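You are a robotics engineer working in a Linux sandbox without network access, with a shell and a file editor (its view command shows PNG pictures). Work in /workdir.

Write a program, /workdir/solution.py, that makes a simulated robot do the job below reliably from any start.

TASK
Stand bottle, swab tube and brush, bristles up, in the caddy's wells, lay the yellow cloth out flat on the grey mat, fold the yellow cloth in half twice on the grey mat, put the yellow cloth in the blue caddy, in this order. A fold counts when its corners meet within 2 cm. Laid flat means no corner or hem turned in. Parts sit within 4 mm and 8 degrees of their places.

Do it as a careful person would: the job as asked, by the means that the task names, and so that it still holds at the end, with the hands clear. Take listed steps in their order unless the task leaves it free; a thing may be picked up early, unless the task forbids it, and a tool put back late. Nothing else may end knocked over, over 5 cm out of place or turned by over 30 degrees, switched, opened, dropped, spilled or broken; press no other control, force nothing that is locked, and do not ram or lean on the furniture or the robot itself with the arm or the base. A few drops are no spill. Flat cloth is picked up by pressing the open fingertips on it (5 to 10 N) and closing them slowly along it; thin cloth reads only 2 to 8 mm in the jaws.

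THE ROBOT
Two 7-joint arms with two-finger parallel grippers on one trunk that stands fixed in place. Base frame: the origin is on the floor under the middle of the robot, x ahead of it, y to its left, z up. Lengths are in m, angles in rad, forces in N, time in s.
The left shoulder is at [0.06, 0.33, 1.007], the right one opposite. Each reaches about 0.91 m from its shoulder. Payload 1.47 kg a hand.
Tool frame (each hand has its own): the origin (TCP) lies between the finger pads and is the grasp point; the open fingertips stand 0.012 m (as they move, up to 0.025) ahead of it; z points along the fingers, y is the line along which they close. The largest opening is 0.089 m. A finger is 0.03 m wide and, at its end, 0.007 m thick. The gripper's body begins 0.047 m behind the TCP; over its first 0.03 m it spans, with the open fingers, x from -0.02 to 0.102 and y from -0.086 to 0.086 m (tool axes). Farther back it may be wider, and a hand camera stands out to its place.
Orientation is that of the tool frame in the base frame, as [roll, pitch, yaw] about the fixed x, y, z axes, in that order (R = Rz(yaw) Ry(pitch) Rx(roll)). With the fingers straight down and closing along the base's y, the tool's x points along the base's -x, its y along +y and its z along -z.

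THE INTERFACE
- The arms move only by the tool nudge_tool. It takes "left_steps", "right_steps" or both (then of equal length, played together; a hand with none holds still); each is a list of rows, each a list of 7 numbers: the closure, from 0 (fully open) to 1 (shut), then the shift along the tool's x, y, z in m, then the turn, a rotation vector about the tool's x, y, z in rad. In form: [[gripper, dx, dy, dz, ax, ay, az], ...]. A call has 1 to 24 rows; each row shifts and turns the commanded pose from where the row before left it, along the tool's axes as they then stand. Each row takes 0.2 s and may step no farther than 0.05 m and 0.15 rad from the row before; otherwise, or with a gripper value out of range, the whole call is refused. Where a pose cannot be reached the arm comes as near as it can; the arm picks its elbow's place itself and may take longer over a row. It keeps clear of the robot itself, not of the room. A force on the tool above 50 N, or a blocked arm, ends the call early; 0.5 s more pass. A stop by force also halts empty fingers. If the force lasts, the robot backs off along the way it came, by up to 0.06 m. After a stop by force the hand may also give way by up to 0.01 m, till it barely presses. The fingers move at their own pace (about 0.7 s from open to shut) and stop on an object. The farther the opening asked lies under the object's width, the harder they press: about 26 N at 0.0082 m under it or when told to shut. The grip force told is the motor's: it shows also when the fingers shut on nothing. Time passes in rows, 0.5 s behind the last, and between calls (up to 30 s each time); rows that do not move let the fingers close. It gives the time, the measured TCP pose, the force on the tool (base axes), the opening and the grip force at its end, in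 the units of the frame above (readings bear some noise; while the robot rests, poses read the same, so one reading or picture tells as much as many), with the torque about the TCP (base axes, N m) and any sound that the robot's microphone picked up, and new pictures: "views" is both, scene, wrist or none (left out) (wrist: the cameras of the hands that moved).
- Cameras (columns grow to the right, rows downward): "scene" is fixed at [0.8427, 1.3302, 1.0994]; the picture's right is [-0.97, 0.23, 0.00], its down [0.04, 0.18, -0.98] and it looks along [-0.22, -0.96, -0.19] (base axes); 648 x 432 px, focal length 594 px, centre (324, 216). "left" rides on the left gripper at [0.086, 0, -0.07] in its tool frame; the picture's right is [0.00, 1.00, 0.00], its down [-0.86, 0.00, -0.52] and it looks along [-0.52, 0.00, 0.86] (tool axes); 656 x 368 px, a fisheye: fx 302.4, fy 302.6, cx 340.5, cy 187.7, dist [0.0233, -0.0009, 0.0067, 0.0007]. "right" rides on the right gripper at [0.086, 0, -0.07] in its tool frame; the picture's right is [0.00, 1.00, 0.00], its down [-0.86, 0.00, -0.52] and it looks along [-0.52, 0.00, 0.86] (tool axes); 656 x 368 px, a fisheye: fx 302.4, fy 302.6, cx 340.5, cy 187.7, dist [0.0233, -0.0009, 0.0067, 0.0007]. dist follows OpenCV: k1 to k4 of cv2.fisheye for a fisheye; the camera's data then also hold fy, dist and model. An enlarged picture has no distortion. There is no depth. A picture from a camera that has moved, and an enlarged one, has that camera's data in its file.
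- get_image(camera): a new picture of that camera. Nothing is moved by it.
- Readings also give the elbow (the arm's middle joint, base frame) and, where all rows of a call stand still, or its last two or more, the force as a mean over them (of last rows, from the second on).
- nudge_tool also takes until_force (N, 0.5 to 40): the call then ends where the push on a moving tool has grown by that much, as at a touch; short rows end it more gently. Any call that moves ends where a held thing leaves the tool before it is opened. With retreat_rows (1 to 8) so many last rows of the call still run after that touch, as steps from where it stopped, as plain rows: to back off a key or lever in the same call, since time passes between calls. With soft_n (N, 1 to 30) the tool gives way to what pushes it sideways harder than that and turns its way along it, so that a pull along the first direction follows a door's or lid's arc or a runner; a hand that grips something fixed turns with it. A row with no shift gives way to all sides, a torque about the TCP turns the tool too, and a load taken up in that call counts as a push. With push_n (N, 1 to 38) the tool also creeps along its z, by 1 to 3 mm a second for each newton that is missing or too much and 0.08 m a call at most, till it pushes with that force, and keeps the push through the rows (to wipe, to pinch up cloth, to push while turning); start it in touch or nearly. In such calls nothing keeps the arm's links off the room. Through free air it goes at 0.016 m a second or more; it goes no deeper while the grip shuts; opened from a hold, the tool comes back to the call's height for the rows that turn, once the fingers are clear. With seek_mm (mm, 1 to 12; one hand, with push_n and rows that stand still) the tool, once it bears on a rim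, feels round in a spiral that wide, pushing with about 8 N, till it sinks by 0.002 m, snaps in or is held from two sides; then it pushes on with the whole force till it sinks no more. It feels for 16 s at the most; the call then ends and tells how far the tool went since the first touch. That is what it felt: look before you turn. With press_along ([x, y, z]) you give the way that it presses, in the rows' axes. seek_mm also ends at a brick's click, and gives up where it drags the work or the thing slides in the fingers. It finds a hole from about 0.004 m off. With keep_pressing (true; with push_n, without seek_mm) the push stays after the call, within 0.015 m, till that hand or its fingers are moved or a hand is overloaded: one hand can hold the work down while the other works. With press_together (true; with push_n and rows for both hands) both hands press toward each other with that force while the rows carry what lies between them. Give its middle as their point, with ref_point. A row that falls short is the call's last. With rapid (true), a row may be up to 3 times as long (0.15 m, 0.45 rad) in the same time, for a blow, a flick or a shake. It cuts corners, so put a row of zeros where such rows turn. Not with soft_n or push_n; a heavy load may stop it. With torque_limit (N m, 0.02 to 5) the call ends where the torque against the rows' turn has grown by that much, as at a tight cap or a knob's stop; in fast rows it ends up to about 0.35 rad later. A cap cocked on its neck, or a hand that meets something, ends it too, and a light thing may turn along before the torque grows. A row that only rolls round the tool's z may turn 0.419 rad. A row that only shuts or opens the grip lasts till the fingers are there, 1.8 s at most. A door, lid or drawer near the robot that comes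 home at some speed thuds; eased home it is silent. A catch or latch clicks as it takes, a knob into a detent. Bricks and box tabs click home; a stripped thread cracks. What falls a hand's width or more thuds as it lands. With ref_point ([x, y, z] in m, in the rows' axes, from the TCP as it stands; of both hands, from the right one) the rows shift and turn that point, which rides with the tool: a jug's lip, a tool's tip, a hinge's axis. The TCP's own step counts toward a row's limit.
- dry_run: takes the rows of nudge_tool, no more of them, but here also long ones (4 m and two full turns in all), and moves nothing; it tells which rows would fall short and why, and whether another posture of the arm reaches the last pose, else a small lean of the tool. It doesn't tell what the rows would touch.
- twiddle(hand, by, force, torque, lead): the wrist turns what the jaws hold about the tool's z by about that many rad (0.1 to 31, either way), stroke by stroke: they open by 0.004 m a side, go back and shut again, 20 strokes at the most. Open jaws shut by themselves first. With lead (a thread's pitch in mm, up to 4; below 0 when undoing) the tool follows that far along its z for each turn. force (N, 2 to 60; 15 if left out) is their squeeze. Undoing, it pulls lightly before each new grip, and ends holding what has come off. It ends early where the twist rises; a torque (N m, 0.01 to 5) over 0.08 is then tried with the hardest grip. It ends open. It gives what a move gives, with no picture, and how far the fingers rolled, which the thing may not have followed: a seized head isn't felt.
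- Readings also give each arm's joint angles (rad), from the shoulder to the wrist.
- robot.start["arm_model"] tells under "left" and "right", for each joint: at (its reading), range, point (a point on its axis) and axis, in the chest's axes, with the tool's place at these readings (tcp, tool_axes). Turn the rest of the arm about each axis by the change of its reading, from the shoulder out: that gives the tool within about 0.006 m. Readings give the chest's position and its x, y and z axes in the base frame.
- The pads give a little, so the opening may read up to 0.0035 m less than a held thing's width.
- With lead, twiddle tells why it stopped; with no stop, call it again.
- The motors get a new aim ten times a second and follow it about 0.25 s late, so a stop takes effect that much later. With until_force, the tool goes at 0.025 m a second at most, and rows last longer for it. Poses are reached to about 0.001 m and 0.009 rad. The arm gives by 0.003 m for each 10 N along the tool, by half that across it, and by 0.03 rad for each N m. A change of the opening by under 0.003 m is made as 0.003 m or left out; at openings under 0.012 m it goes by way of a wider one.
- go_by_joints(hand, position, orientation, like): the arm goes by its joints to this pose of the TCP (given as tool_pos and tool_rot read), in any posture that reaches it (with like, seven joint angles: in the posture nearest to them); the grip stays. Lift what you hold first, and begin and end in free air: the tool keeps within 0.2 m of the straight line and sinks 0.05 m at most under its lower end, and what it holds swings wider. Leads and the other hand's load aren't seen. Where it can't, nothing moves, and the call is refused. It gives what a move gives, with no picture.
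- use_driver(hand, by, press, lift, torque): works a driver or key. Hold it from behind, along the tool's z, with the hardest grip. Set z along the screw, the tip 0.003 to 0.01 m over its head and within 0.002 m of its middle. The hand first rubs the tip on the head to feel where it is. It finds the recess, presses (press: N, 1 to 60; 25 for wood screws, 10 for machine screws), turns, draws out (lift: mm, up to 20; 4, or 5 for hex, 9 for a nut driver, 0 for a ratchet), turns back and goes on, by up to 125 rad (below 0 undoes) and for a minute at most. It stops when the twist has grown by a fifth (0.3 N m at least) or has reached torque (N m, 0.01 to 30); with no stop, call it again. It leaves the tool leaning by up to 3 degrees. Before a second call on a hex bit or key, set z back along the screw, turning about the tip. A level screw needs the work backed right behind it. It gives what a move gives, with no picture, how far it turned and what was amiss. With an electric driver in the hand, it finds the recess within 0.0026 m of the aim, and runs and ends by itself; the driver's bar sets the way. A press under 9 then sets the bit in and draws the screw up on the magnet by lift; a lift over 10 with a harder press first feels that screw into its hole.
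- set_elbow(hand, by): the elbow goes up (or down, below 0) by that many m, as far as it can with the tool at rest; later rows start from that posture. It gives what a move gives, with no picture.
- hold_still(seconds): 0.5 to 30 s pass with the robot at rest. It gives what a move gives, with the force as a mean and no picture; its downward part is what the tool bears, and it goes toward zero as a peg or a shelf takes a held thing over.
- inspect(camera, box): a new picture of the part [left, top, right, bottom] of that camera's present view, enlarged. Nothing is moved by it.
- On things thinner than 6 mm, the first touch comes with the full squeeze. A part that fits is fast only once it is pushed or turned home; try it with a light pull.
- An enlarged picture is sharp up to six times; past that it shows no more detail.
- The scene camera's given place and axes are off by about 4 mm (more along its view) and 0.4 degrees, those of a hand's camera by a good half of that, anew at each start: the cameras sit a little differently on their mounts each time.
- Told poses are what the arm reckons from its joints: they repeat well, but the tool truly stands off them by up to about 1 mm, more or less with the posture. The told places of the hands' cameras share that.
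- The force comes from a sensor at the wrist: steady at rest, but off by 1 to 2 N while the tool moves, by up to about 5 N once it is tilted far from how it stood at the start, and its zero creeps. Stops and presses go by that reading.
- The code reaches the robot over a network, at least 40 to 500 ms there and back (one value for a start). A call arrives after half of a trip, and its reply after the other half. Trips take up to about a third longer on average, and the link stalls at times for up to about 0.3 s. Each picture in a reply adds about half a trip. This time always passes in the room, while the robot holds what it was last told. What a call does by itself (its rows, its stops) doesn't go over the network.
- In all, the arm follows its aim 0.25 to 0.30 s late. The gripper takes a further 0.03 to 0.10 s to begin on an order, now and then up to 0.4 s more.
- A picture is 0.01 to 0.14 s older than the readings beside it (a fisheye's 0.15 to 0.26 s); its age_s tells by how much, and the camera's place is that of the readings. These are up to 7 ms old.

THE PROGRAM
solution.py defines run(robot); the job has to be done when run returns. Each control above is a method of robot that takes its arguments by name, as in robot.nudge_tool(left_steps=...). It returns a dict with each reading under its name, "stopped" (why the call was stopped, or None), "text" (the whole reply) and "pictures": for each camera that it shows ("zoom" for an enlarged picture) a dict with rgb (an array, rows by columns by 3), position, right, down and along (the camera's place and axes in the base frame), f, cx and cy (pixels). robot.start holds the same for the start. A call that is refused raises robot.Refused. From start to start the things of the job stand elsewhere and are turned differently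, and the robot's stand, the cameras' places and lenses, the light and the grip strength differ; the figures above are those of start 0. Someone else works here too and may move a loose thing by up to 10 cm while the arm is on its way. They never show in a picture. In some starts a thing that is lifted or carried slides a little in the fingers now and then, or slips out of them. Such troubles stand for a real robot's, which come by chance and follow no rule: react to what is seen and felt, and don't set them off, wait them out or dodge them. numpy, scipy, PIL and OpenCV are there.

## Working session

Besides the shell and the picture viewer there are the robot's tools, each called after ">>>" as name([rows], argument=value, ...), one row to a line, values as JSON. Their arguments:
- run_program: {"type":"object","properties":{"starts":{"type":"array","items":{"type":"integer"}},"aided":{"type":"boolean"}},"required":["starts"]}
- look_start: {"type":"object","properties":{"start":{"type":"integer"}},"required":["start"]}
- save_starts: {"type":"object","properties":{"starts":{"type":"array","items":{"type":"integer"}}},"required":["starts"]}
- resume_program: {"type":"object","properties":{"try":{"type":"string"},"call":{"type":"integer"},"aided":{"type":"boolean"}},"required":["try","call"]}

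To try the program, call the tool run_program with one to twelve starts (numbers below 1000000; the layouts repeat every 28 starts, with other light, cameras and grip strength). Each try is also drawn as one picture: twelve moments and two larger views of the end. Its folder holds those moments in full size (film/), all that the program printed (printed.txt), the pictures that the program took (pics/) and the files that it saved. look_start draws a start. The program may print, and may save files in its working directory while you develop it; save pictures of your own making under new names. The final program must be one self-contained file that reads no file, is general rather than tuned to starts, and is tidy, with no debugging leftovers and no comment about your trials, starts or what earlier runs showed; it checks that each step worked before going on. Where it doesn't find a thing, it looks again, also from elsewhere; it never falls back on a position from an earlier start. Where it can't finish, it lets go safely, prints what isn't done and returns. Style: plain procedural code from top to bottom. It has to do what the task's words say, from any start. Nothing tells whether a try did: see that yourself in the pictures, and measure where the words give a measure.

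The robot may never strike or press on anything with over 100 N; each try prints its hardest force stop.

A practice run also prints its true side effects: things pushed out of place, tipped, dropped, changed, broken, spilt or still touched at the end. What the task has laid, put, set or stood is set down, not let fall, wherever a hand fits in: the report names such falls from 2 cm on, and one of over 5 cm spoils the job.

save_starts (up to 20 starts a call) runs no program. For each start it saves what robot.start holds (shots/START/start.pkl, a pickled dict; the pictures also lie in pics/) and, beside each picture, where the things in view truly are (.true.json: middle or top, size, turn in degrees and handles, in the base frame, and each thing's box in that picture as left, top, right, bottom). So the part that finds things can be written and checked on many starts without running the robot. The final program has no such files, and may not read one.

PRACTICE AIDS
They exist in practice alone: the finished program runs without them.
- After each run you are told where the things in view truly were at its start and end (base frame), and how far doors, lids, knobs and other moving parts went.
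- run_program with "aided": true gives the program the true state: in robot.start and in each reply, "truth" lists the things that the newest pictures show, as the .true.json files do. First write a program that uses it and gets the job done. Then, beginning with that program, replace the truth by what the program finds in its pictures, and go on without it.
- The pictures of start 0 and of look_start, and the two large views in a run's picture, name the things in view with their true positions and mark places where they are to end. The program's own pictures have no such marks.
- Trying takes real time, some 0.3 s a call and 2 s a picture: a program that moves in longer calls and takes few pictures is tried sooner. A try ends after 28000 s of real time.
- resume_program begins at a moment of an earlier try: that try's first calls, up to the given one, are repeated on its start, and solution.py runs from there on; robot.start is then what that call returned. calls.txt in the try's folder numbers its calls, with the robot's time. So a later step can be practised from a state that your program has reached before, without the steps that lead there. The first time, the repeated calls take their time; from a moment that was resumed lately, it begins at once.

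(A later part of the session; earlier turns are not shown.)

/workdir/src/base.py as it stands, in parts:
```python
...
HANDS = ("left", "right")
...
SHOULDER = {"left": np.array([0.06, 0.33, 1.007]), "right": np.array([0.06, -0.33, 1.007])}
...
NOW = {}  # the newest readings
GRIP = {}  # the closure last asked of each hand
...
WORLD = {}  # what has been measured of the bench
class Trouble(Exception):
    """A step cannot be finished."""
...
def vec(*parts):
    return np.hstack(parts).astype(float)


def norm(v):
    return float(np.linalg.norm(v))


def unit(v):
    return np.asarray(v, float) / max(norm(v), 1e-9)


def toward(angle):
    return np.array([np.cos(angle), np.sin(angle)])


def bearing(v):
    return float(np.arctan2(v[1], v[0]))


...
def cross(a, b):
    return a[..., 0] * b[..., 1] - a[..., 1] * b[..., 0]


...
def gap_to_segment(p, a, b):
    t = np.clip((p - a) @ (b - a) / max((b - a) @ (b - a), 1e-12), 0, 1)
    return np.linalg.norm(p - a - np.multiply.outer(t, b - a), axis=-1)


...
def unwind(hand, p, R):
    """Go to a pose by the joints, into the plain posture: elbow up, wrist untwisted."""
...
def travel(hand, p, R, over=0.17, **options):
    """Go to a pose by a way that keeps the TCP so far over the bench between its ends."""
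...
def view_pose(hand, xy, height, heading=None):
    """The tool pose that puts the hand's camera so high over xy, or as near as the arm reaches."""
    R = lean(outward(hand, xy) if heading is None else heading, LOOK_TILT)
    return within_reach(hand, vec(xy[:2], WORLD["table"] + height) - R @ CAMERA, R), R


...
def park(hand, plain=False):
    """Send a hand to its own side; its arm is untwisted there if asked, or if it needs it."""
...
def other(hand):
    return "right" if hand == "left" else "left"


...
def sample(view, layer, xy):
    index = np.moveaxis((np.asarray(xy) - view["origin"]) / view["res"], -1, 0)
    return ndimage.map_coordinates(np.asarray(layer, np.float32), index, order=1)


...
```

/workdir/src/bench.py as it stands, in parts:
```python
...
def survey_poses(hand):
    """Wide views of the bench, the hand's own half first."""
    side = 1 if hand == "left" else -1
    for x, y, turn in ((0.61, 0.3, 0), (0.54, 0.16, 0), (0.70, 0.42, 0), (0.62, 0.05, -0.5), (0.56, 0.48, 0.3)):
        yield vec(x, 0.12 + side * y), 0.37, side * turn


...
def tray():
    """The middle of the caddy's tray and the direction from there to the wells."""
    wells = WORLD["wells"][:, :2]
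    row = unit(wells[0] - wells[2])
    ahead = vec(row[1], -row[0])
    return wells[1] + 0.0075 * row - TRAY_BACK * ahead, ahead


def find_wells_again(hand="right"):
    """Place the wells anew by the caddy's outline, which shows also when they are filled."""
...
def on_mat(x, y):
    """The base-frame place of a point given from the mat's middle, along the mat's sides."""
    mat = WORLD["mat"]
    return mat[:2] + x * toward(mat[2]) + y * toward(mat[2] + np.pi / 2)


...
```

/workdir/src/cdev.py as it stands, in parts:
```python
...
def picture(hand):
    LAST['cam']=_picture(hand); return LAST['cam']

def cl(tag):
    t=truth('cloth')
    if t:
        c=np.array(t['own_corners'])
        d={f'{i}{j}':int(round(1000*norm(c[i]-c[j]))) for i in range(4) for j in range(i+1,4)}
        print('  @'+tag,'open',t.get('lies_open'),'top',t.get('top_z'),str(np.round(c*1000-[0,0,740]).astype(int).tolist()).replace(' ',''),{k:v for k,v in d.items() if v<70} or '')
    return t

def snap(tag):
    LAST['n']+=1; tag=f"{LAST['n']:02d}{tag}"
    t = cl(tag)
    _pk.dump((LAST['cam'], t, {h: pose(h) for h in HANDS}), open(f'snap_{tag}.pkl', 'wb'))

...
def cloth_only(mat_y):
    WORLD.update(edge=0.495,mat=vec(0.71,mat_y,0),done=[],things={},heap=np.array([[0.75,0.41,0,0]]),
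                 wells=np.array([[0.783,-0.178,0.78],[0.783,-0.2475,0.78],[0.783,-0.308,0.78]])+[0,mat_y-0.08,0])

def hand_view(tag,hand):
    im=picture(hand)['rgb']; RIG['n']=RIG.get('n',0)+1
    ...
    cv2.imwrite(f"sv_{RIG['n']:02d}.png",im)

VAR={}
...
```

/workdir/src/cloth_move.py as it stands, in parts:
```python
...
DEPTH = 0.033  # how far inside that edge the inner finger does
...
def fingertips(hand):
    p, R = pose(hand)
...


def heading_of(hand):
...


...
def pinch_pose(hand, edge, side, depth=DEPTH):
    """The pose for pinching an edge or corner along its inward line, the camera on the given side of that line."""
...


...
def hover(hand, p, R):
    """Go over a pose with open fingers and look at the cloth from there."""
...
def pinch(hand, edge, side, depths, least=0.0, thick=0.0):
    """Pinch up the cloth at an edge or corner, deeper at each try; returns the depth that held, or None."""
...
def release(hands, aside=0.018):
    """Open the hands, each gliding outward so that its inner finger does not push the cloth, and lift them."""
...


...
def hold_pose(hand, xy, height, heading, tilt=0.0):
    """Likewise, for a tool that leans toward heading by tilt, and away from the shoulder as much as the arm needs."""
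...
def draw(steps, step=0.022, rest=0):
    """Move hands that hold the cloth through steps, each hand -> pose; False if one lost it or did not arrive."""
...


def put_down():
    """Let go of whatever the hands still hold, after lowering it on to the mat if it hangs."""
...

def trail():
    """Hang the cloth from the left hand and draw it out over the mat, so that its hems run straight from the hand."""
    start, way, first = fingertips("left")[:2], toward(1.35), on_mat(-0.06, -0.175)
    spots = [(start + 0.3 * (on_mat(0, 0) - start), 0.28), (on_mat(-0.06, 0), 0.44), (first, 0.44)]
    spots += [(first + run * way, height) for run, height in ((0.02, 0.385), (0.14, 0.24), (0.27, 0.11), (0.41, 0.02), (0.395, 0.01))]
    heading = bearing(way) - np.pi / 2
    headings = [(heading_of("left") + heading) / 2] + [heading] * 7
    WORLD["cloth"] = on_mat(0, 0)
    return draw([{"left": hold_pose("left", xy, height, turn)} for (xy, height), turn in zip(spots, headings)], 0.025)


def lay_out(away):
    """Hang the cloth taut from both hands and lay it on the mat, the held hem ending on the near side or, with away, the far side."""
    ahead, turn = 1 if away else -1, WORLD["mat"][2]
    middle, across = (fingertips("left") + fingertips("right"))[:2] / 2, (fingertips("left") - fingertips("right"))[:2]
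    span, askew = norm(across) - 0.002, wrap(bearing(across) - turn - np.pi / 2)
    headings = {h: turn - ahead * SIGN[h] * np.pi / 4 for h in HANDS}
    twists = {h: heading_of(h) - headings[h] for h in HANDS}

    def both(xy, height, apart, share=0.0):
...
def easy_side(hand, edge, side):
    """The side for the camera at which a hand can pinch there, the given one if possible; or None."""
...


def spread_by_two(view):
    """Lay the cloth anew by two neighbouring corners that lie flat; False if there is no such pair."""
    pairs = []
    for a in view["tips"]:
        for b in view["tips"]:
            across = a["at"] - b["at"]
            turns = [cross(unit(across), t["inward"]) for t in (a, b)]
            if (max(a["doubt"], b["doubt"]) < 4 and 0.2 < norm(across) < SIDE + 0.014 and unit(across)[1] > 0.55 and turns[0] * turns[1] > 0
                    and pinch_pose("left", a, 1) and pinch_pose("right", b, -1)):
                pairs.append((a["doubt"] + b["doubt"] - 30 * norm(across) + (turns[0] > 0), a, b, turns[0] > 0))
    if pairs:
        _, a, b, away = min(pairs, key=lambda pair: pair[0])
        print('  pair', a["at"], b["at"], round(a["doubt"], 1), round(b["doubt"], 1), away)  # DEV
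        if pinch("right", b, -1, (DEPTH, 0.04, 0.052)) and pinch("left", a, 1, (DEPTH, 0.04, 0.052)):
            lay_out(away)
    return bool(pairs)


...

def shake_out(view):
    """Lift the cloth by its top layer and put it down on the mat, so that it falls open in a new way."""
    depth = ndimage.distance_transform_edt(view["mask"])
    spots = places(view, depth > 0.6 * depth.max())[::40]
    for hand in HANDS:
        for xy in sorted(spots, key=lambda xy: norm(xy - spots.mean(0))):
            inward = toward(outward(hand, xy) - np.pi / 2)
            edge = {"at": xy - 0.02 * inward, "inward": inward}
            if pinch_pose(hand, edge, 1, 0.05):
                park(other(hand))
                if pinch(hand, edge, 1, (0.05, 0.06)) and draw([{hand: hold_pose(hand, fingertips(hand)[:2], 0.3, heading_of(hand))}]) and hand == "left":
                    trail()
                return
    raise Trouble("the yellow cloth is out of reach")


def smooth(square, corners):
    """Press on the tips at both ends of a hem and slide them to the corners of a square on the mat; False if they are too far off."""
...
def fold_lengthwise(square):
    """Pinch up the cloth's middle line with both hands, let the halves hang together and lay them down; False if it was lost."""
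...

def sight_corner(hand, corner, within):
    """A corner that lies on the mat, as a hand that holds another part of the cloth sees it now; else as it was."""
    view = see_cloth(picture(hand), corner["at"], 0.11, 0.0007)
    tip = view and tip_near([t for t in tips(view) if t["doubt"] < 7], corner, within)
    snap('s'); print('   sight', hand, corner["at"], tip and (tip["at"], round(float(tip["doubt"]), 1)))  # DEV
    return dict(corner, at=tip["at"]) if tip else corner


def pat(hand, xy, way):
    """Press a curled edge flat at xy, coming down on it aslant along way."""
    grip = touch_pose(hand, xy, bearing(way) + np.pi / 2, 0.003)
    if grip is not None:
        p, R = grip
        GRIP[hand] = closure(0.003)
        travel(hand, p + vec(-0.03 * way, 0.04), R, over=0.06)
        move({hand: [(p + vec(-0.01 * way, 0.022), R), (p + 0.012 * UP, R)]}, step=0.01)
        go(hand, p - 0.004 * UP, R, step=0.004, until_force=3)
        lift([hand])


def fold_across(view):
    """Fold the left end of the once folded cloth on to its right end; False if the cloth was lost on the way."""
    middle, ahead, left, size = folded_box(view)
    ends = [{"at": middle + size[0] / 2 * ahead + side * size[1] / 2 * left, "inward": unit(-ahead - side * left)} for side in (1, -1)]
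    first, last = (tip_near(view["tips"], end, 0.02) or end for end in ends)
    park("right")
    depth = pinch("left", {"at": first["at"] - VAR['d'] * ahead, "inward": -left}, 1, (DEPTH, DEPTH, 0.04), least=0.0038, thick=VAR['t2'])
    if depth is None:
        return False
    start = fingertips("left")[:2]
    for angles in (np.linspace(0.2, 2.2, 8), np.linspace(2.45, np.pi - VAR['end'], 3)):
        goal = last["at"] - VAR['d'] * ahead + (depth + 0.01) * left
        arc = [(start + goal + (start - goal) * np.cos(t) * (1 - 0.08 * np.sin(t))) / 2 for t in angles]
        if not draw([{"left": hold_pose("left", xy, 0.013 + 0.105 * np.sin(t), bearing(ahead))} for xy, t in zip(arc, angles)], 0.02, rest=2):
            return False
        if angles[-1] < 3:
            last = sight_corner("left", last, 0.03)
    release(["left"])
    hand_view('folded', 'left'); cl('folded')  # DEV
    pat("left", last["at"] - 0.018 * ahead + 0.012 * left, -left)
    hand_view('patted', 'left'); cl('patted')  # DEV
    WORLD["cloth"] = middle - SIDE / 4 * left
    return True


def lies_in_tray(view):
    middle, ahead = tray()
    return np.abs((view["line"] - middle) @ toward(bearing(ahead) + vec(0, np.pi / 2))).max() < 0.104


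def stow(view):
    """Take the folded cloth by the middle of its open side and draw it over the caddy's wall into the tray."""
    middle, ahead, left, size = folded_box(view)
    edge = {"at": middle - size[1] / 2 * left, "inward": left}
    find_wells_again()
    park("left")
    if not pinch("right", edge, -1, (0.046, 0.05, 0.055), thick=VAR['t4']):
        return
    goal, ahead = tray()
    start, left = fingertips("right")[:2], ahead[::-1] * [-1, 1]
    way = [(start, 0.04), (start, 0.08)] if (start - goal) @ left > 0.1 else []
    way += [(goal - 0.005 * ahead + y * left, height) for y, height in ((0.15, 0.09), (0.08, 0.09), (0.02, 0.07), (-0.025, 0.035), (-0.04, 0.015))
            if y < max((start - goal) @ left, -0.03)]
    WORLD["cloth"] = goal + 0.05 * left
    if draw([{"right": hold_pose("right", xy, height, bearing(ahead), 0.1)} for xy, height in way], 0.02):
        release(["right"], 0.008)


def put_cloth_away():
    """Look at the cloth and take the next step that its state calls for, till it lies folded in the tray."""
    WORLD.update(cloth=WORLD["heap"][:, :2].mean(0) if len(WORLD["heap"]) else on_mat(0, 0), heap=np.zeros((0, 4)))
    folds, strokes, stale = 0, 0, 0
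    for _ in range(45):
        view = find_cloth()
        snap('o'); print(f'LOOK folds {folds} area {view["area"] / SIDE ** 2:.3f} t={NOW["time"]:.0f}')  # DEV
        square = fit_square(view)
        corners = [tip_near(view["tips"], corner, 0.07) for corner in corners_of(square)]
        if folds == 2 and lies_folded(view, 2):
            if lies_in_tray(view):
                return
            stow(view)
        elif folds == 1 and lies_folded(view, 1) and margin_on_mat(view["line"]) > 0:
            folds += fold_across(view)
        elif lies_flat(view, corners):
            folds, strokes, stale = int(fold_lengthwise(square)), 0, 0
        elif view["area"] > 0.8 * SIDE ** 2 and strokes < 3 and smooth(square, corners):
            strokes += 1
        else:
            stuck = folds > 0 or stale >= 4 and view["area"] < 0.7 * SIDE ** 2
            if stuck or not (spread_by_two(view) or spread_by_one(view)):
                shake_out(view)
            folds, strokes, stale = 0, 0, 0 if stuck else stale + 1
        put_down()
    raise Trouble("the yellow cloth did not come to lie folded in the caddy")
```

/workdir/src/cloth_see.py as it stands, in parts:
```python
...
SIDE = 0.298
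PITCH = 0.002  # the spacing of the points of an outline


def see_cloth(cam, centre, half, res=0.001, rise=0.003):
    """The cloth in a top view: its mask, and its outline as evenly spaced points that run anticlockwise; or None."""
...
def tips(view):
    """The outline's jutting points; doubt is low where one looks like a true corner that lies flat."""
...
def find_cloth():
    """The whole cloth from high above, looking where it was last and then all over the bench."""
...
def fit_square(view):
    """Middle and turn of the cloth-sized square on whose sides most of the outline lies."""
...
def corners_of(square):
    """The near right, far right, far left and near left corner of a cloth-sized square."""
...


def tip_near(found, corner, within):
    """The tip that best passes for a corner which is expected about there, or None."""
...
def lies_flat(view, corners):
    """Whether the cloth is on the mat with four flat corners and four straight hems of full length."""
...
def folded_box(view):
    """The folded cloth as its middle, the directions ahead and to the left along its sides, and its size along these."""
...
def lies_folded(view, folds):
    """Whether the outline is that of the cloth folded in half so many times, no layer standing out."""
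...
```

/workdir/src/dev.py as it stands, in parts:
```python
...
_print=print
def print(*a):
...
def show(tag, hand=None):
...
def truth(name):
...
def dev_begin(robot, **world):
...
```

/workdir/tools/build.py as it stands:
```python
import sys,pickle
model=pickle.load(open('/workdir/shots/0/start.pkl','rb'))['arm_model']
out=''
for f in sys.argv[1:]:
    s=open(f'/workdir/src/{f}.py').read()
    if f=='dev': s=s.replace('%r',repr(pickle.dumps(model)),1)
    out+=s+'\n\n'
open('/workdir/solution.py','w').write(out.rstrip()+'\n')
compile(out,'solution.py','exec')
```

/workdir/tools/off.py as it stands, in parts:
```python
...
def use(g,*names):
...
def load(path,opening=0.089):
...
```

View /workdir/out/t.jpg

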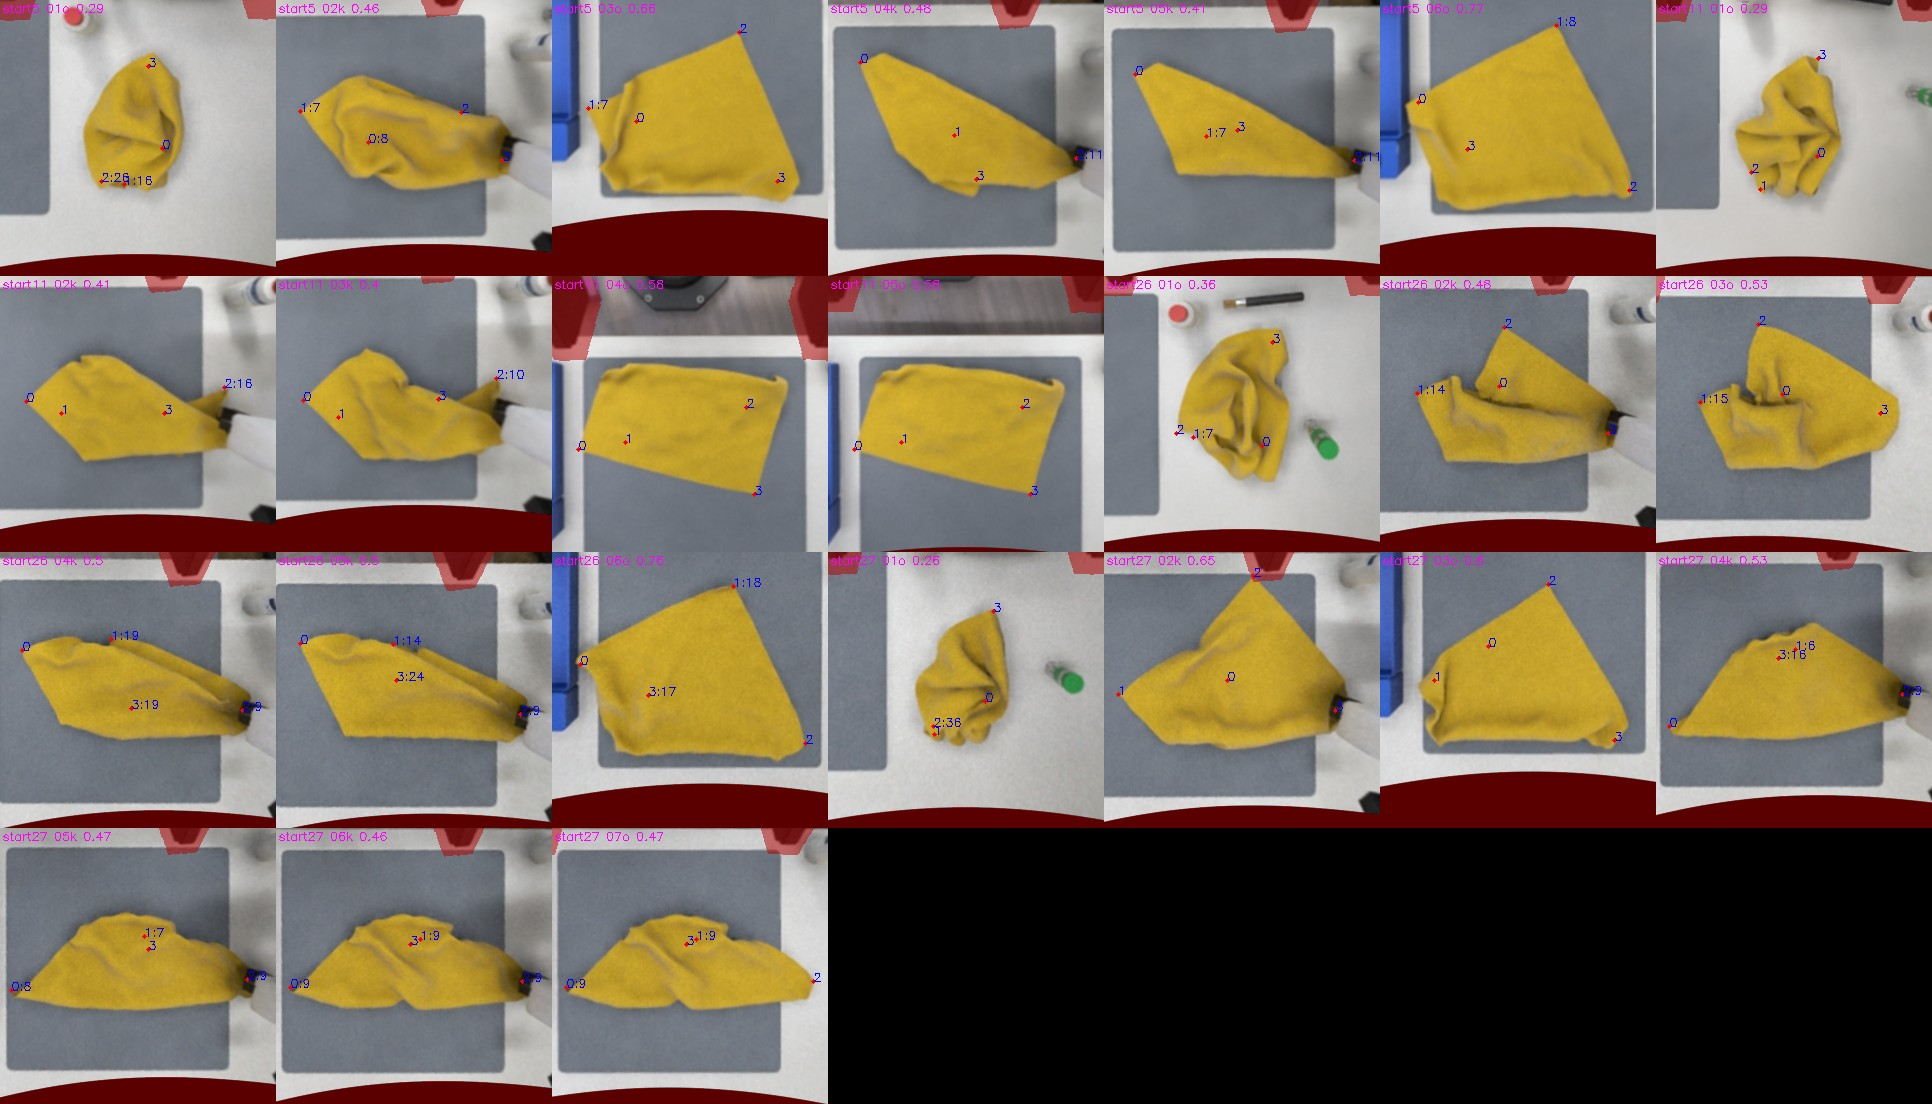

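```bash
cd /workdir && cat tools/off.py; cat > tools/tipdata.py <<'E'
import sys,pickle,glob; sys.path.insert(0,'/workdir/tools')
from off import *
use(globals(),'base','bench','cloth_see')
WORLD.update(table=0.74,edge=0.495)
rows=[]
for f in sorted(glob.glob('/workdir/runs/04[2-9]*/snap_*[ko].pkl')):
    cam,t,hands=pickle.load(open(f,'rb'))[:3]
    if t is None or (t['lies_open']>0.9): continue
    c=np.array(t['own_corners'])
    if sum(norm(c[i]-c[j])<0.03 for i in range(4) for j in range(i))>=2: continue
    v=see_cloth(cam,np.array(t['centre'][:2]),0.3)
    if v is None: continue
    held=hands['left'][0][:2]
    line=v['line']; n=len(line); sh=np.log(v['rgb'][...,0]+0.03)
    for tp in tips(v):
        if tp['doubt']>6.5: continue
        d=np.linalg.norm(c[:,:2]-tp['at'],axis=1)
        feats=[]
        for side in (-1,1):
            idx=(tp['index']+side*np.arange(6,30))%n
            tan=line[(idx+2)%n]-line[(idx-2)%n]; tan/=np.linalg.norm(tan,axis=1)[:,None]; nin=tan[:,::-1]*[-1,1]
            prof=np.array([sample(v,sh,line[idx]+o*nin).mean() for o in (-0.012,-0.004,0.0035,0.012,0.02)])
            feats+=[prof[1]-prof[0],prof[2]-prof[3],prof[3]-prof[4]]
        rows.append((f.split('/')[-2][:3]+'_'+f.split('/')[-2][9:]+' '+f[-7:-4],d.min(),tp['doubt'],tp['parts'],norm(tp['at']-held) if f[-5]=='k' else 0,np.array(feats)))
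rows.sort(key=lambda r:r[2])
np.set_printoptions(precision=2,suppress=True,linewidth=200)
for r in rows: print(f"{r[0]:12s} {'TRUE ' if r[1]<0.012 else 'near ' if r[1]<0.03 else 'FALSE'} {r[2]:.1f} {np.round(r[3],1)} {r[4]:.3f} {r[5]}") if r[4]>0.19 and r[4]<0.3 or r[1]>0.03 else None
print(sum(r[1]<0.012 for r in rows),len(rows))
E
python3 tools/tipdata.py
```

```text
# offline access to the program's functions and to saved pictures
import json,glob,numpy as np,cv2,os
from PIL import Image
from scipy.spatial.transform import Rotation as Rot
def use(g,*names):
    for n in names: exec(compile(open(f'/workdir/src/{n}.py').read(),n,'exec'),g)
    g['WORLD'].update(table=0.74,table_doubt=0.001); np.set_printoptions(precision=4,suppress=True,linewidth=200)
C=np.array([[0,1,0],[-0.8567,0,-0.5158],[-0.5158,0,0.8567]])
def load(path,opening=0.089):
    cam=json.load(open(path.replace('.png','.json')))
    cam={k:(np.array(v) if isinstance(v,list) else v) for k,v in cam.items()}
    cam['rgb']=np.array(Image.open(path).convert('RGB'))
    R=np.array([cam['right'],cam['down'],cam['along']]).T@C
    cam['tool']=(cam['position']-R@np.array([0.086,0,-0.07]),R); cam['opening']=opening
    return cam
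def u8(view):
    im=np.clip(view['rgb']*215,0,255).astype(np.uint8); im[~view['seen']]//=2; im[~view['seen'],0]+=90; return np.ascontiguousarray(im)
def px(view,xy):
    r,c=(np.asarray(xy)[:2]-view['origin'])/view['res']; return int(round(c)),int(round(r))
def sheet(ims,cols,path='/workdir/out/t.jpg'):
    h=max(i.shape[0] for i in ims); w=max(i.shape[1] for i in ims)
    m=np.zeros((h*((len(ims)+cols-1)//cols),w*cols,3),np.uint8)
    for k,i in enumerate(ims): m[k//cols*h:k//cols*h+i.shape[0],k%cols*w:k%cols*w+i.shape[1]]=i
    Image.fromarray(m).save(path,quality=90)
044_0 02k    TRUE  0.7 [0.  0.  0.4 0.3] 0.263 [-0.12 -0.01  0.01 -0.1  -0.   -0.01]
044_17 04k   TRUE  0.7 [0.1 0.  0.3 0.3] 0.246 [-0.02 -0.   -0.   -0.02 -0.01 -0.01]
044_4 02k    TRUE  0.7 [0.3 0.  0.2 0.3] 0.246 [ 0.01 -0.   -0.   -0.02 -0.01 -0.  ]
042_9 02k    TRUE  0.7 [0.2 0.  0.2 0.3] 0.253 [ 0.01 -0.   -0.   -0.08 -0.    0.  ]
042_3 02k    TRUE  0.8 [0.3 0.1 0.3 0.2] 0.239 [ 0.02 -0.   -0.    0.01 -0.01  0.01]
042_12 02k   TRUE  0.8 [0.1 0.  0.4 0.3] 0.252 [-0.02 -0.01  0.01  0.03 -0.02 -0.01]
042_22 02k   TRUE  0.9 [0.3 0.1 0.3 0.3] 0.252 [-0.01 -0.01 -0.01 -0.01 -0.    0.01]
044_19 02k   TRUE  1.0 [0.1 0.  0.6 0.2] 0.261 [-0.06 -0.   -0.01 -0.03 -0.01  0.  ]
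044_14 02k   TRUE  1.0 [0.2 0.1 0.2 0.5] 0.250 [ 0.01 -0.01 -0.01 -0.01 -0.01 -0.  ]
044_26 02k   TRUE  1.2 [0.4 0.3 0.2 0.3] 0.223 [-0.   -0.    0.   -0.05 -0.   -0.01]
044_6 02k    TRUE  1.3 [0.5 0.2 0.3 0.3] 0.239 [ 0.01 -0.01 -0.   -0.05 -0.02 -0.  ]
043_22 03o   FALSE 1.3 [0.4 0.1 0.5 0.3] 0.000 [-0.03 -0.01  0.01 -0.07  0.02 -0.  ]
042_12 02k   TRUE  1.3 [0.6 0.1 0.2 0.5] 0.244 [-0.01  0.01  0.02 -0.12 -0.    0.02]
044_9 02k    TRUE  1.6 [0.6 0.1 0.3 0.6] 0.251 [ 0.03 -0.    0.02 -0.09 -0.   -0.01]
044_6 08o    FALSE 1.6 [0.1 0.3 0.4 0.8] 0.000 [-0.01 -0.04  0.02 -0.08 -0.19  0.02]
044_6 09o    FALSE 1.7 [0.1 0.2 0.4 1. ] 0.000 [ 0.19 -0.04  0.02  0.07 -0.08  0.03]
042_24 02k   TRUE  2.1 [0.5 0.3 0.4 0.8] 0.240 [-0.01 -0.    0.01 -0.01 -0.03  0.01]
042_1 02k    TRUE  2.2 [0.2 0.1 0.8 1.1] 0.239 [-0.02 -0.    0.01  0.02 -0.04 -0.01]
044_13 02k   FALSE 2.5 [1.1 0.4 0.4 0.7] 0.249 [-0.05  0.    0.02  0.08 -0.04  0.02]
044_5 05k    FALSE 2.8 [1.6 0.1 0.4 0.6] 0.285 [-0.   -0.02  0.    0.08 -0.03  0.  ]
045_4 04o    FALSE 2.9 [2.2 0.  0.3 0.4] 0.000 [ 0.14 -0.04  0.    0.07 -0.02 -0.01]
044_6 09o    FALSE 3.1 [0.9 0.3 0.5 1.4] 0.000 [0.49 0.01 0.01 0.2  0.09 0.04]
044_13 03o   FALSE 3.1 [1.8 0.  0.7 0.5] 0.000 [ 0.02  0.    0.01  0.03 -0.    0.04]
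044_17 01o   FALSE 3.1 [0.3 0.5 0.8 1.4] 0.000 [-0.03 -0.15 -0.04 -0.03 -0.03  0.06]
044_26 02k   FALSE 3.2 [2.  0.  0.6 0.6] 0.273 [-0.02 -0.01  0.02  0.12 -0.02  0.05]
042_22 12o   FALSE 3.2 [0.2 0.8 1.  1.2] 0.000 [ 0.01  0.08  0.04 -0.04 -0.    0.01]
042_22 02k   FALSE 3.5 [1.3 0.4 0.8 1. ] 0.224 [-0.04  0.03  0.03  0.04 -0.02  0.02]
044_6 08o    FALSE 3.5 [0.2 0.  0.3 3. ] 0.000 [-0.06  0.03  0.06 -0.03  0.09  0.06]
044_26 05k   FALSE 3.5 [2.3 0.  0.4 0.8] 0.283 [-0.04 -0.    0.01 -0.01  0.02  0.04]
044_26 03o   FALSE 3.8 [2.1 0.  0.7 1. ] 0.000 [ 0.   -0.    0.04  0.16 -0.02  0.06]
042_9 02k    FALSE 4.0 [2.1 0.5 0.8 0.6] 0.281 [-0.02  0.01  0.01  0.11  0.    0.04]
044_27 04k   FALSE 4.0 [3.1 0.  0.4 0.6] 0.180 [-0.   -0.01 -0.02 -0.09 -0.06  0.02]
044_26 03o   FALSE 4.1 [2.8 0.2 0.8 0.3] 0.000 [-0.04 -0.02  0.   -0.08 -0.02  0.  ]
044_19 02k   FALSE 4.2 [1.6 0.1 0.5 1.9] 0.301 [-0.05  0.04  0.04  0.03 -0.04  0.05]
044_4 02k    FALSE 4.2 [2.1 0.6 0.8 0.7] 0.257 [-0.08  0.    0.02  0.04 -0.01  0.02]
044_11 02k   FALSE 4.2 [3.1 0.  0.7 0.5] 0.232 [-0.   -0.01  0.01 -0.02 -0.03  0.02]
045_4 04o    FALSE 4.2 [1.8 0.3 0.8 1.4] 0.000 [ 0.43 -0.03 -0.05 -0.36 -0.05  0.04]
044_6 09o    FALSE 4.2 [0.2 0.5 1.1 2.5] 0.000 [ 0.12  0.01 -0.05  0.31  0.08  0.1 ]
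042_12 02k   FALSE 4.2 [2.5 0.  0.3 1.5] 0.278 [-0.02 -0.08  0.01 -0.08  0.03  0.01]
044_5 06o    FALSE 4.4 [3.3 0.  0.6 0.6] 0.000 [-0.25 -0.01  0.01 -0.24  0.02  0.02]
044_6 08o    FALSE 4.5 [1.1 1.4 0.7 1.3] 0.000 [-0.03 -0.    0.01 -0.02  0.07  0.04]
043_22 03o   FALSE 4.5 [2.  0.2 0.7 1.5] 0.000 [-0.05 -0.01  0.01 -0.03 -0.27  0.02]
044_5 05k    FALSE 4.5 [3.5 0.  0.6 0.5] 0.351 [-0.05 -0.01  0.   -0.01  0.    0.  ]
044_26 04k   FALSE 4.6 [3.6 0.  0.5 0.5] 0.292 [-0.   -0.01  0.01 -0.03 -0.03  0.02]
044_17 02k   FALSE 4.7 [2.9 0.  0.4 1.5] 0.255 [-0.06 -0.06  0.02 -0.1   0.02  0.03]
044_5 04k    FALSE 4.8 [3.2 0.  0.8 0.7] 0.352 [-0.06 -0.03  0.01 -0.01 -0.01 -0.01]
044_4 02k    FALSE 4.9 [2.3 0.6 0.6 1.4] 0.311 [-0.03 -0.1   0.   -0.01  0.02  0.02]
044_17 03o   FALSE 5.0 [1.5 0.6 1.6 1.3] 0.000 [ 0.    0.11  0.11 -0.04  0.03  0.01]
044_27 03o   FALSE 5.0 [2.8 0.4 0.5 1.4] 0.000 [-0.08  0.06  0.04 -0.01 -0.02  0.02]
044_6 02k    FALSE 5.1 [2.7 0.3 0.5 1.6] 0.236 [-0.06  0.03  0.04  0.06 -0.01  0.07]
044_11 01o   FALSE 5.1 [0.8 1.1 0.7 2.4] 0.000 [-0.03 -0.04  0.02 -0.05  0.01  0.02]
042_1 02k    FALSE 5.1 [2.1 0.4 1.  1.7] 0.241 [-0.03 -0.    0.04  0.04 -0.05  0.04]
044_5 03o    FALSE 5.2 [2.3 1.1 1.2 0.6] 0.000 [-0.02  0.02  0.02 -0.04  0.01  0.04]
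045_4 04o    FALSE 5.2 [2.2 0.2 0.4 2.5] 0.000 [0.1  0.03 0.01 0.26 0.02 0.01]
044_19 01o   FALSE 5.3 [1.1 0.4 1.8 2. ] 0.000 [-0.05 -0.05  0.03 -0.07 -0.02  0.14]
044_19 02k   FALSE 5.3 [3.3 0.  0.4 1.6] 0.316 [-0.12  0.03  0.11 -0.03 -0.05 -0.02]
044_11 03k   FALSE 5.3 [3.7 0.2 0.8 0.5] 0.226 [-0.02 -0.06  0.01 -0.06 -0.01  0.01]
042_12 01o   FALSE 5.3 [1.2 0.9 1.6 1.7] 0.000 [-0.06 -0.12 -0.03 -0.04 -0.02  0.04]
044_5 03o    FALSE 5.3 [2.4 1.  1.1 0.8] 0.000 [-0.07  0.03  0.04  0.01 -0.02  0.01]
044_26 03o   FALSE 5.4 [4.2 0.  0.4 0.8] 0.000 [ 0.03 -0.03  0.03 -0.06 -0.04  0.02]
044_26 01o   FALSE 5.5 [0.5 1.  1.5 2.5] 0.000 [-0.04 -0.04  0.02 -0.05 -0.06  0.06]
044_19 01o   FALSE 5.6 [2.6 0.1 0.5 2.4] 0.000 [-0.03 -0.01 -0.   -0.02  0.02  0.03]
042_22 16o   FALSE 5.7 [4.5 0.  0.5 0.6] 0.000 [-0.58 -0.01 -0.   -0.04 -0.02 -0.03]
044_19 02k   FALSE 5.7 [2.3 0.  1.1 2.2] 0.186 [-0.02  0.01  0.   -0.09 -0.   -0.06]
044_13 01o   FALSE 5.7 [1.1 1.2 1.2 2.1] 0.000 [-0.04 -0.05 -0.02 -0.08 -0.07  0.05]
044_27 02k   FALSE 5.7 [3.9 0.5 0.5 0.7] 0.278 [-0.05  0.01  0.02  0.12 -0.02  0.02]
042_22 15k   TRUE  5.7 [1.9 0.7 2.5 0.6] 0.230 [-0.01 -0.01 -0.   -0.11  0.    0.02]
042_1 01o    FALSE 5.8 [0.8 0.4 2.1 2.4] 0.000 [-0.06 -0.13 -0.   -0.01  0.02  0.1 ]
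044_13 03o   FALSE 5.8 [3.4 0.7 1.2 0.4] 0.000 [-0.32 -0.02  0.02 -0.01  0.02  0.01]
042_24 01o   FALSE 6.0 [2.2 0.7 1.3 1.8] 0.000 [-0.08 -0.2  -0.01 -0.03 -0.06  0.01]
044_11 03k   FALSE 6.0 [3.5 0.7 0.6 1.2] 0.230 [-0.01 -0.01  0.01  0.01  0.01  0.04]
044_11 04o   FALSE 6.1 [0.9 2.2 2.1 0.8] 0.000 [-0.01  0.03  0.02  0.03  0.06  0.  ]
044_17 04k   FALSE 6.1 [4.1 0.  1.1 0.9] 0.276 [ 0.07 -0.02 -0.01  0.09 -0.03  0.02]
044_5 03o    FALSE 6.4 [3.5 0.  1.3 1.6] 0.000 [-0.15  0.1   0.02 -0.32 -0.05 -0.05]
84 152
```

>>> save_starts(starts=[32,60,88,37,65,93,42,70,98,50,78,47])

```text
shots/32: start.pkl, pics/000_scene.true.json, pics/000_right.true.json, pics/000_left.true.json
shots/60: start.pkl, pics/000_scene.true.json, pics/000_right.true.json, pics/000_left.true.json
shots/88: start.pkl, pics/000_scene.true.json, pics/000_right.true.json, pics/000_left.true.json
shots/37: start.pkl, pics/000_scene.true.json, pics/000_right.true.json, pics/000_left.true.json
shots/65: start.pkl, pics/000_scene.true.json, pics/000_right.true.json, pics/000_left.true.json
shots/93: start.pkl, pics/000_scene.true.json, pics/000_right.true.json, pics/000_left.true.json
shots/42: start.pkl, pics/000_scene.true.json, pics/000_right.true.json, pics/000_left.true.json
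shots/70: start.pkl, pics/000_scene.true.json, pics/000_right.true.json, pics/000_left.true.json
shots/98: start.pkl, pics/000_scene.true.json, pics/000_right.true.json, pics/000_left.true.json
shots/50: start.pkl, pics/000_scene.true.json, pics/000_right.true.json, pics/000_left.true.json
shots/78: start.pkl, pics/000_scene.true.json, pics/000_right.true.json, pics/000_left.true.json
shots/47: start.pkl, pics/000_scene.true.json, pics/000_right.true.json, pics/000_left.true.json
```

```bash
cd /workdir && python3 - <<'E'
s=open('/workdir/src/cloth_move.py').read()

# ---- trail with a turned hand
old=s[s.index('def trail():'):s.index('def lay_out(away):')]
new='''def trail(turn=0.0):
    """Hang the cloth from the left hand, turned so far, and draw it out over the mat, so that its hems run straight from the hand."""
    start, way, first = fingertips("left")[:2], toward(1.35), on_mat(-0.06, -0.175)
    spots = [(start + 0.3 * (on_mat(0, 0) - start), 0.28), (on_mat(-0.06, 0), 0.44), (first, 0.44)]
    spots += [(first + run * way, height) for run, height in ((0.02, 0.385), (0.14, 0.24), (0.27, 0.11), (0.41, 0.02), (0.395, 0.01))]
    headings = bearing(way) - np.pi / 2 + turn * vec(1, 1, 1, 1, 1, 1, 0.15, 0)
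    headings[0] = (headings[0] + heading_of("left")) / 2
    WORLD["cloth"] = on_mat(0, 0)
    return draw([{"left": hold_pose("left", xy, height, heading)} for (xy, height), heading in zip(spots, headings)], 0.025)


'''
s=s.replace(old,new)

old=s[s.index('def spread_by_two(view):'):s.index('def shake_out(view):')]
new='''def one_hem(view, a, b):
    """Whether two tips pass for the ends of one hem: both look like corners, or one does and the outline runs straight to the other."""
    if not 0.2 < norm(a["at"] - b["at"]) < SIDE + 0.014:
        return False
    line = np.roll(view["line"], -a["index"], 0)
    bulge = min(gap_to_segment(part, a["at"], b["at"]).max() for part in np.split(line, [(b["index"] - a["index"]) % len(line)]))
    return max(a["doubt"], b["doubt"]) < 3 or min(a["doubt"], b["doubt"]) < SURE and bulge < 0.012


def spread_by_two(view):
    """Lay the cloth anew by the two ends of a hem; False if there is no such pair."""
    pairs = []
    for a in view["tips"]:
        for b in view["tips"]:
            across = a["at"] - b["at"]
            turns = [cross(unit(across), t["inward"]) for t in (a, b)]
            if unit(across)[1] > 0.55 and turns[0] * turns[1] > 0 and one_hem(view, a, b) and pinch_pose("left", a, 1) and pinch_pose("right", b, -1):
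                pairs.append((a["doubt"] + b["doubt"] - 60 * norm(across) + (turns[0] > 0), a, b, turns[0] > 0))
    if pairs:
        _, a, b, away = min(pairs, key=lambda pair: pair[0])
        print('  pair', a["at"], b["at"], round(a["doubt"], 1), round(b["doubt"], 1), away)  # DEV
        if pinch("right", b, -1, (DEPTH, 0.04, 0.052)) and pinch("left", a, 1, (DEPTH, 0.04, 0.052)):
            lay_out(away)
    return bool(pairs)


def spread_by_one(view):
    """Trail the cloth by its likeliest corner, then lay it out by that and the next one; False if no corner can be taken."""
    found = [t for t in view["tips"] if easy_side("left", t, 1)]
    if not found:
        return False
    first = min(found, key=lambda t: t["doubt"] + 25 * max(norm(t["at"] - SHOULDER["left"][:2]), 0.62))
    print('  first', first["at"], round(first["doubt"], 1))  # DEV
    park("right")
    if not pinch("left", first, easy_side("left", first, 1), (DEPTH + 0.003, 0.045, 0.055)):
        return True
    for turn in VAR['turns']:
        if not trail(turn):
            break
        GRIP["right"] = 0.0
        travel("right", *view_pose("right", on_mat(-0.14, -0.06), 0.42, 0.1), rest=2)
        view, held = see_cloth(picture("right"), on_mat(0, 0), 0.3), fingertips("left")[:2]
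        snap('k')  # DEV
        found = [t for t in (tips(view) if view else []) if t["doubt"] < SURE and 0.205 < norm(t["at"] - held) < 0.278 and easy_side("right", t, -1)]
        print('  kite', turn, [(t["at"], round(norm(t["at"] - held), 3), round(float(t["doubt"]), 1)) for t in found])  # DEV
        if found:
            second = min(found, key=lambda t: t["doubt"] - 20 * norm(t["at"] - held))
            if pinch("right", second, easy_side("right", second, -1), (DEPTH + 0.003, 0.045, 0.055)):
                lay_out(cross(held - second["at"], second["inward"]) > 0)
                break
        park("right")
    return True


'''
s=s.replace(old,new)

old=s[s.index('def sight_corner('):s.index('def pat(')]
new='''def sight_corner(hand, corner, within):
    """A corner that lies on the mat, as the hand sees it from where it is now; else as it was."""
    view = see_cloth(picture(hand), corner["at"], 0.11, 0.0007)
    tip = view and tip_near([t for t in tips(view) if t["doubt"] < 7], corner, within)
    snap('s'); print('   sight', hand, corner["at"], tip and (tip["at"], round(float(tip["doubt"]), 1)))  # DEV
    return dict(corner, at=tip["at"]) if tip else corner


'''
s=s.replace(old,new)

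old=s[s.index('def fold_across(view):'):s.index('def lies_in_tray(')]
new='''def fold_across(view):
    """Fold the right end of the once folded cloth on to its left end; False if the cloth was lost on the way."""
    middle, ahead, left, size = folded_box(view)
    ends = [{"at": middle + size[0] / 2 * ahead + side * size[1] / 2 * left, "inward": unit(-ahead - side * left)} for side in (-1, 1)]
    first, last = (tip_near(view["tips"], end, 0.02) or end for end in ends)
    park("right")
    grip = pinch_pose("left", {"at": first["at"] - VAR['d'] * ahead, "inward": left}, -1)
    if grip is None or hover("left", *grip) is None:
        return False
    first = sight_corner("left", first, 0.02)
    depth = pinch("left", {"at": first["at"] - VAR['d'] * ahead, "inward": left}, -1, (VAR['depth'], 0.045), thick=VAR['t2'])
    if depth is None:
        return False
    start = fingertips("left")[:2]
    for angles in (np.linspace(0.2, 0.5, 2), np.linspace(0.75, 2.2, 6), np.linspace(2.45, np.pi, 3)):
        goal = last["at"] - VAR['d'] * ahead - (depth + 0.013) * left
        arc = [(start + goal + (start - goal) * np.cos(t) * (1 - 0.08 * np.sin(t))) / 2 for t in angles]
        if not draw([{"left": hold_pose("left", xy, 0.013 + 0.105 * np.sin(t), bearing(ahead))} for xy, t in zip(arc, angles)], 0.02, rest=2):
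            return False
        if angles[-1] < 1: hand_view('lifted', 'left'); cl('lifted'); show('lifted', 'left')  # DEV
        if 1 < angles[-1] < 3:
            last = sight_corner("left", last, 0.03)
    cl('down')  # DEV
    release(["left"])
    hand_view('folded', 'left'); cl('folded')  # DEV
    pat("left", last["at"] - 0.018 * ahead - 0.012 * left, left)
    WORLD["cloth"] = middle + SIDE / 4 * left
    return True


'''
s=s.replace(old,new)

old=s[s.index('def stow(view):'):s.index('def put_cloth_away():')]
new='''def stow(view):
    """Take the folded cloth by the middle of its second fold and draw it over the caddy's wall into the tray."""
    middle, ahead, left, size = folded_box(view)
    edge = {"at": middle - size[1] / 2 * left, "inward": left}
    find_wells_again()
    park("left")
    depth = pinch("right", edge, -1, (VAR['depth4'], 0.04, 0.05), thick=VAR['t4'])
    if depth is None:
        return
    hand_view('nipped', 'right'); cl('nipped')  # DEV
    goal, ahead = tray()
    start, left = fingertips("right")[:2], ahead[::-1] * [-1, 1]
    way = [(start - 0.02 * left, 0.04)] if (start - goal) @ left > 0.15 else []
    way += [(goal - 0.005 * ahead + y * left, height) for y, height in ((0.17, 0.09), (0.08, 0.09), (0.02, 0.07), (depth - 0.07, 0.035), (depth - 0.085, 0.015))
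            if y < max((start - goal) @ left, depth - 0.08)]
    WORLD["cloth"] = goal + 0.05 * left
    if draw([{"right": hold_pose("right", xy, height, bearing(ahead), 0.1)} for xy, height in way], 0.02):
        cl('in tray')  # DEV
        release(["right"], 0.008)


'''
s=s.replace(old,new)
open('/workdir/src/cloth_move.py','w').write(s)
s=open('/workdir/src/cloth_see.py').read()
s=s.replace("PITCH = 0.002  # the spacing of the points of an outline\n","PITCH = 0.002  # the spacing of the points of an outline\nSURE = 2.4  # the doubt below which a tip is taken for a true corner\n")
open('/workdir/src/cloth_see.py','w').write(s)
E
python3 - <<'E'
import pickle,glob,json,numpy as np
T={}
for d in glob.glob('/workdir/shots/*/start.pkl'):
    s=pickle.load(open(d,'rb')); T[int(d.split('/')[-2])]=round(s['pictures']['left']['f']+7*s['pictures']['right']['cx'],3)
print(len(T),len(set(T.values())))
open('/workdir/src/cdev.py','a').write(f'''
def which(robot):
    T={T}
    v=robot.start['pictures']['left']['f']+7*robot.start['pictures']['right']['cx']
    return min(T,key=lambda k:abs(T[k]-v))
''')
for k in (4,32,60,9,37,14,42):
    t=json.load(open(glob.glob(f'/workdir/shots/{k}/pics/*scene*.true.json')[0]))
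    t=t if isinstance(t,list) else t['things']
    print(k,[x.get('own_corners') for x in t if 'cloth' in x['name']])
E
```

```text
44 1
4 [[[0.775, 0.434, 0.741], [0.858, 0.356, 0.741], [0.829, 0.346, 0.753], [0.631, 0.418, 0.741]]]
32 [[[0.775, 0.434, 0.741], [0.858, 0.356, 0.741], [0.829, 0.346, 0.753], [0.631, 0.418, 0.741]]]
60 [[[0.775, 0.434, 0.741], [0.858, 0.356, 0.741], [0.829, 0.346, 0.753], [0.631, 0.418, 0.741]]]
9 [[[0.787, 0.457, 0.741], [0.84, 0.391, 0.741], [0.821, 0.367, 0.744], [0.612, 0.475, 0.741]]]
37 [[[0.787, 0.457, 0.741], [0.84, 0.391, 0.741], [0.821, 0.367, 0.744], [0.612, 0.475, 0.741]]]
14 [[[0.826, 0.408, 0.741], [0.85, 0.289, 0.741], [0.862, 0.322, 0.741], [0.657, 0.437, 0.741]]]
42 [[[0.826, 0.408, 0.741], [0.85, 0.289, 0.741], [0.862, 0.322, 0.741], [0.657, 0.437, 0.741]]]
```

```bash
cd /workdir && cat > tools/finger.py <<'E'
import pickle,glob,numpy as np
T={}
for d in glob.glob('/workdir/shots/*/start.pkl'):
    s=pickle.load(open(d,'rb')); T[int(d.split('/')[-2])]=np.round(np.hstack([s['pictures'][c]['rgb'].mean((0,1)) for c in ('scene','left')]),1).tolist()
A=np.array(list(T.values())); D=np.linalg.norm(A[:,None]-A,axis=2)+1e3*np.eye(len(A)); print(len(T),D.min())
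s=open('/workdir/src/cdev.py').read().split('\ndef which(robot)')[0]
open('/workdir/src/cdev.py','w').write(s+f'''
def which(robot):
    T={T}
    v=np.hstack([robot.start['pictures'][c]['rgb'].mean((0,1)) for c in ('scene','left')])
    return min(T,key=lambda k:norm(T[k]-v))
''')
E
python3 tools/finger.py
cat > src/c13.py <<'E'
def state():
    if NOW['time']>VAR['limit']: raise Trouble('dev limit')
    view = find_cloth(); snap('o'); square = fit_square(view)
    return view, square, [tip_near(view["tips"], corner, 0.07) for corner in corners_of(square)]

def run(robot):
    dev_begin(robot); t0=_tm.time(); cloth_only(truth('mat')['top'][1])
    S=[4,32,60,9,37,65,14,42,5,26,27,11]; k=S.index(which(robot))
    VAR.update(h=0.018,limit=260,F=7,gap=0.012,t2=(0.0024,0.0014)[k%2],depth=0.033,d=(0.074,0.06)[k//2%2],t4=0.0046,depth4=(0.022,0.03,0.04)[k%3],
               turns=(0,1.4,-1.4,0.7) if k>7 else (0,-1.4,1.4)); print(which(robot),VAR)
    WORLD.update(cloth=WORLD["heap"][:, :2].mean(0), heap=np.zeros((0,4)))
    for hand in HANDS:
        unwind(hand, *view_pose(hand, *next(survey_poses(hand))))
    try:
        strokes=0
        while True:
            view,square,corners=state()
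            if lies_flat(view,corners) or strokes and view['area']>0.95*SIDE**2: break
            if view['area']>0.85*SIDE**2 and strokes<2 and smooth(square,corners): strokes+=1
            else:
                spread_by_two(view) or spread_by_one(view) or shake_out(view); strokes=0
            put_down()
        if not fold_lengthwise(square): raise Trouble('fold 1')
        view,square,corners=state(); VAR['limit']+=40
        if not lies_folded(view,1) or not fold_across(view): raise Trouble('fold 2')
        view,square,corners=state(); VAR['limit']+=100
        if not lies_folded(view,2): raise Trouble('no packet')
        stow(view); put_down()
        view,square,corners=state(); lies_folded(view,2)
    except Trouble as e:
        _print('TROUBLE',e)
    print('real',_tm.time()-t0)
E
python3 tools/build.py base bench items cloth_see cloth_move dev cdev c13
```

```text
44 4.447471191587425
```

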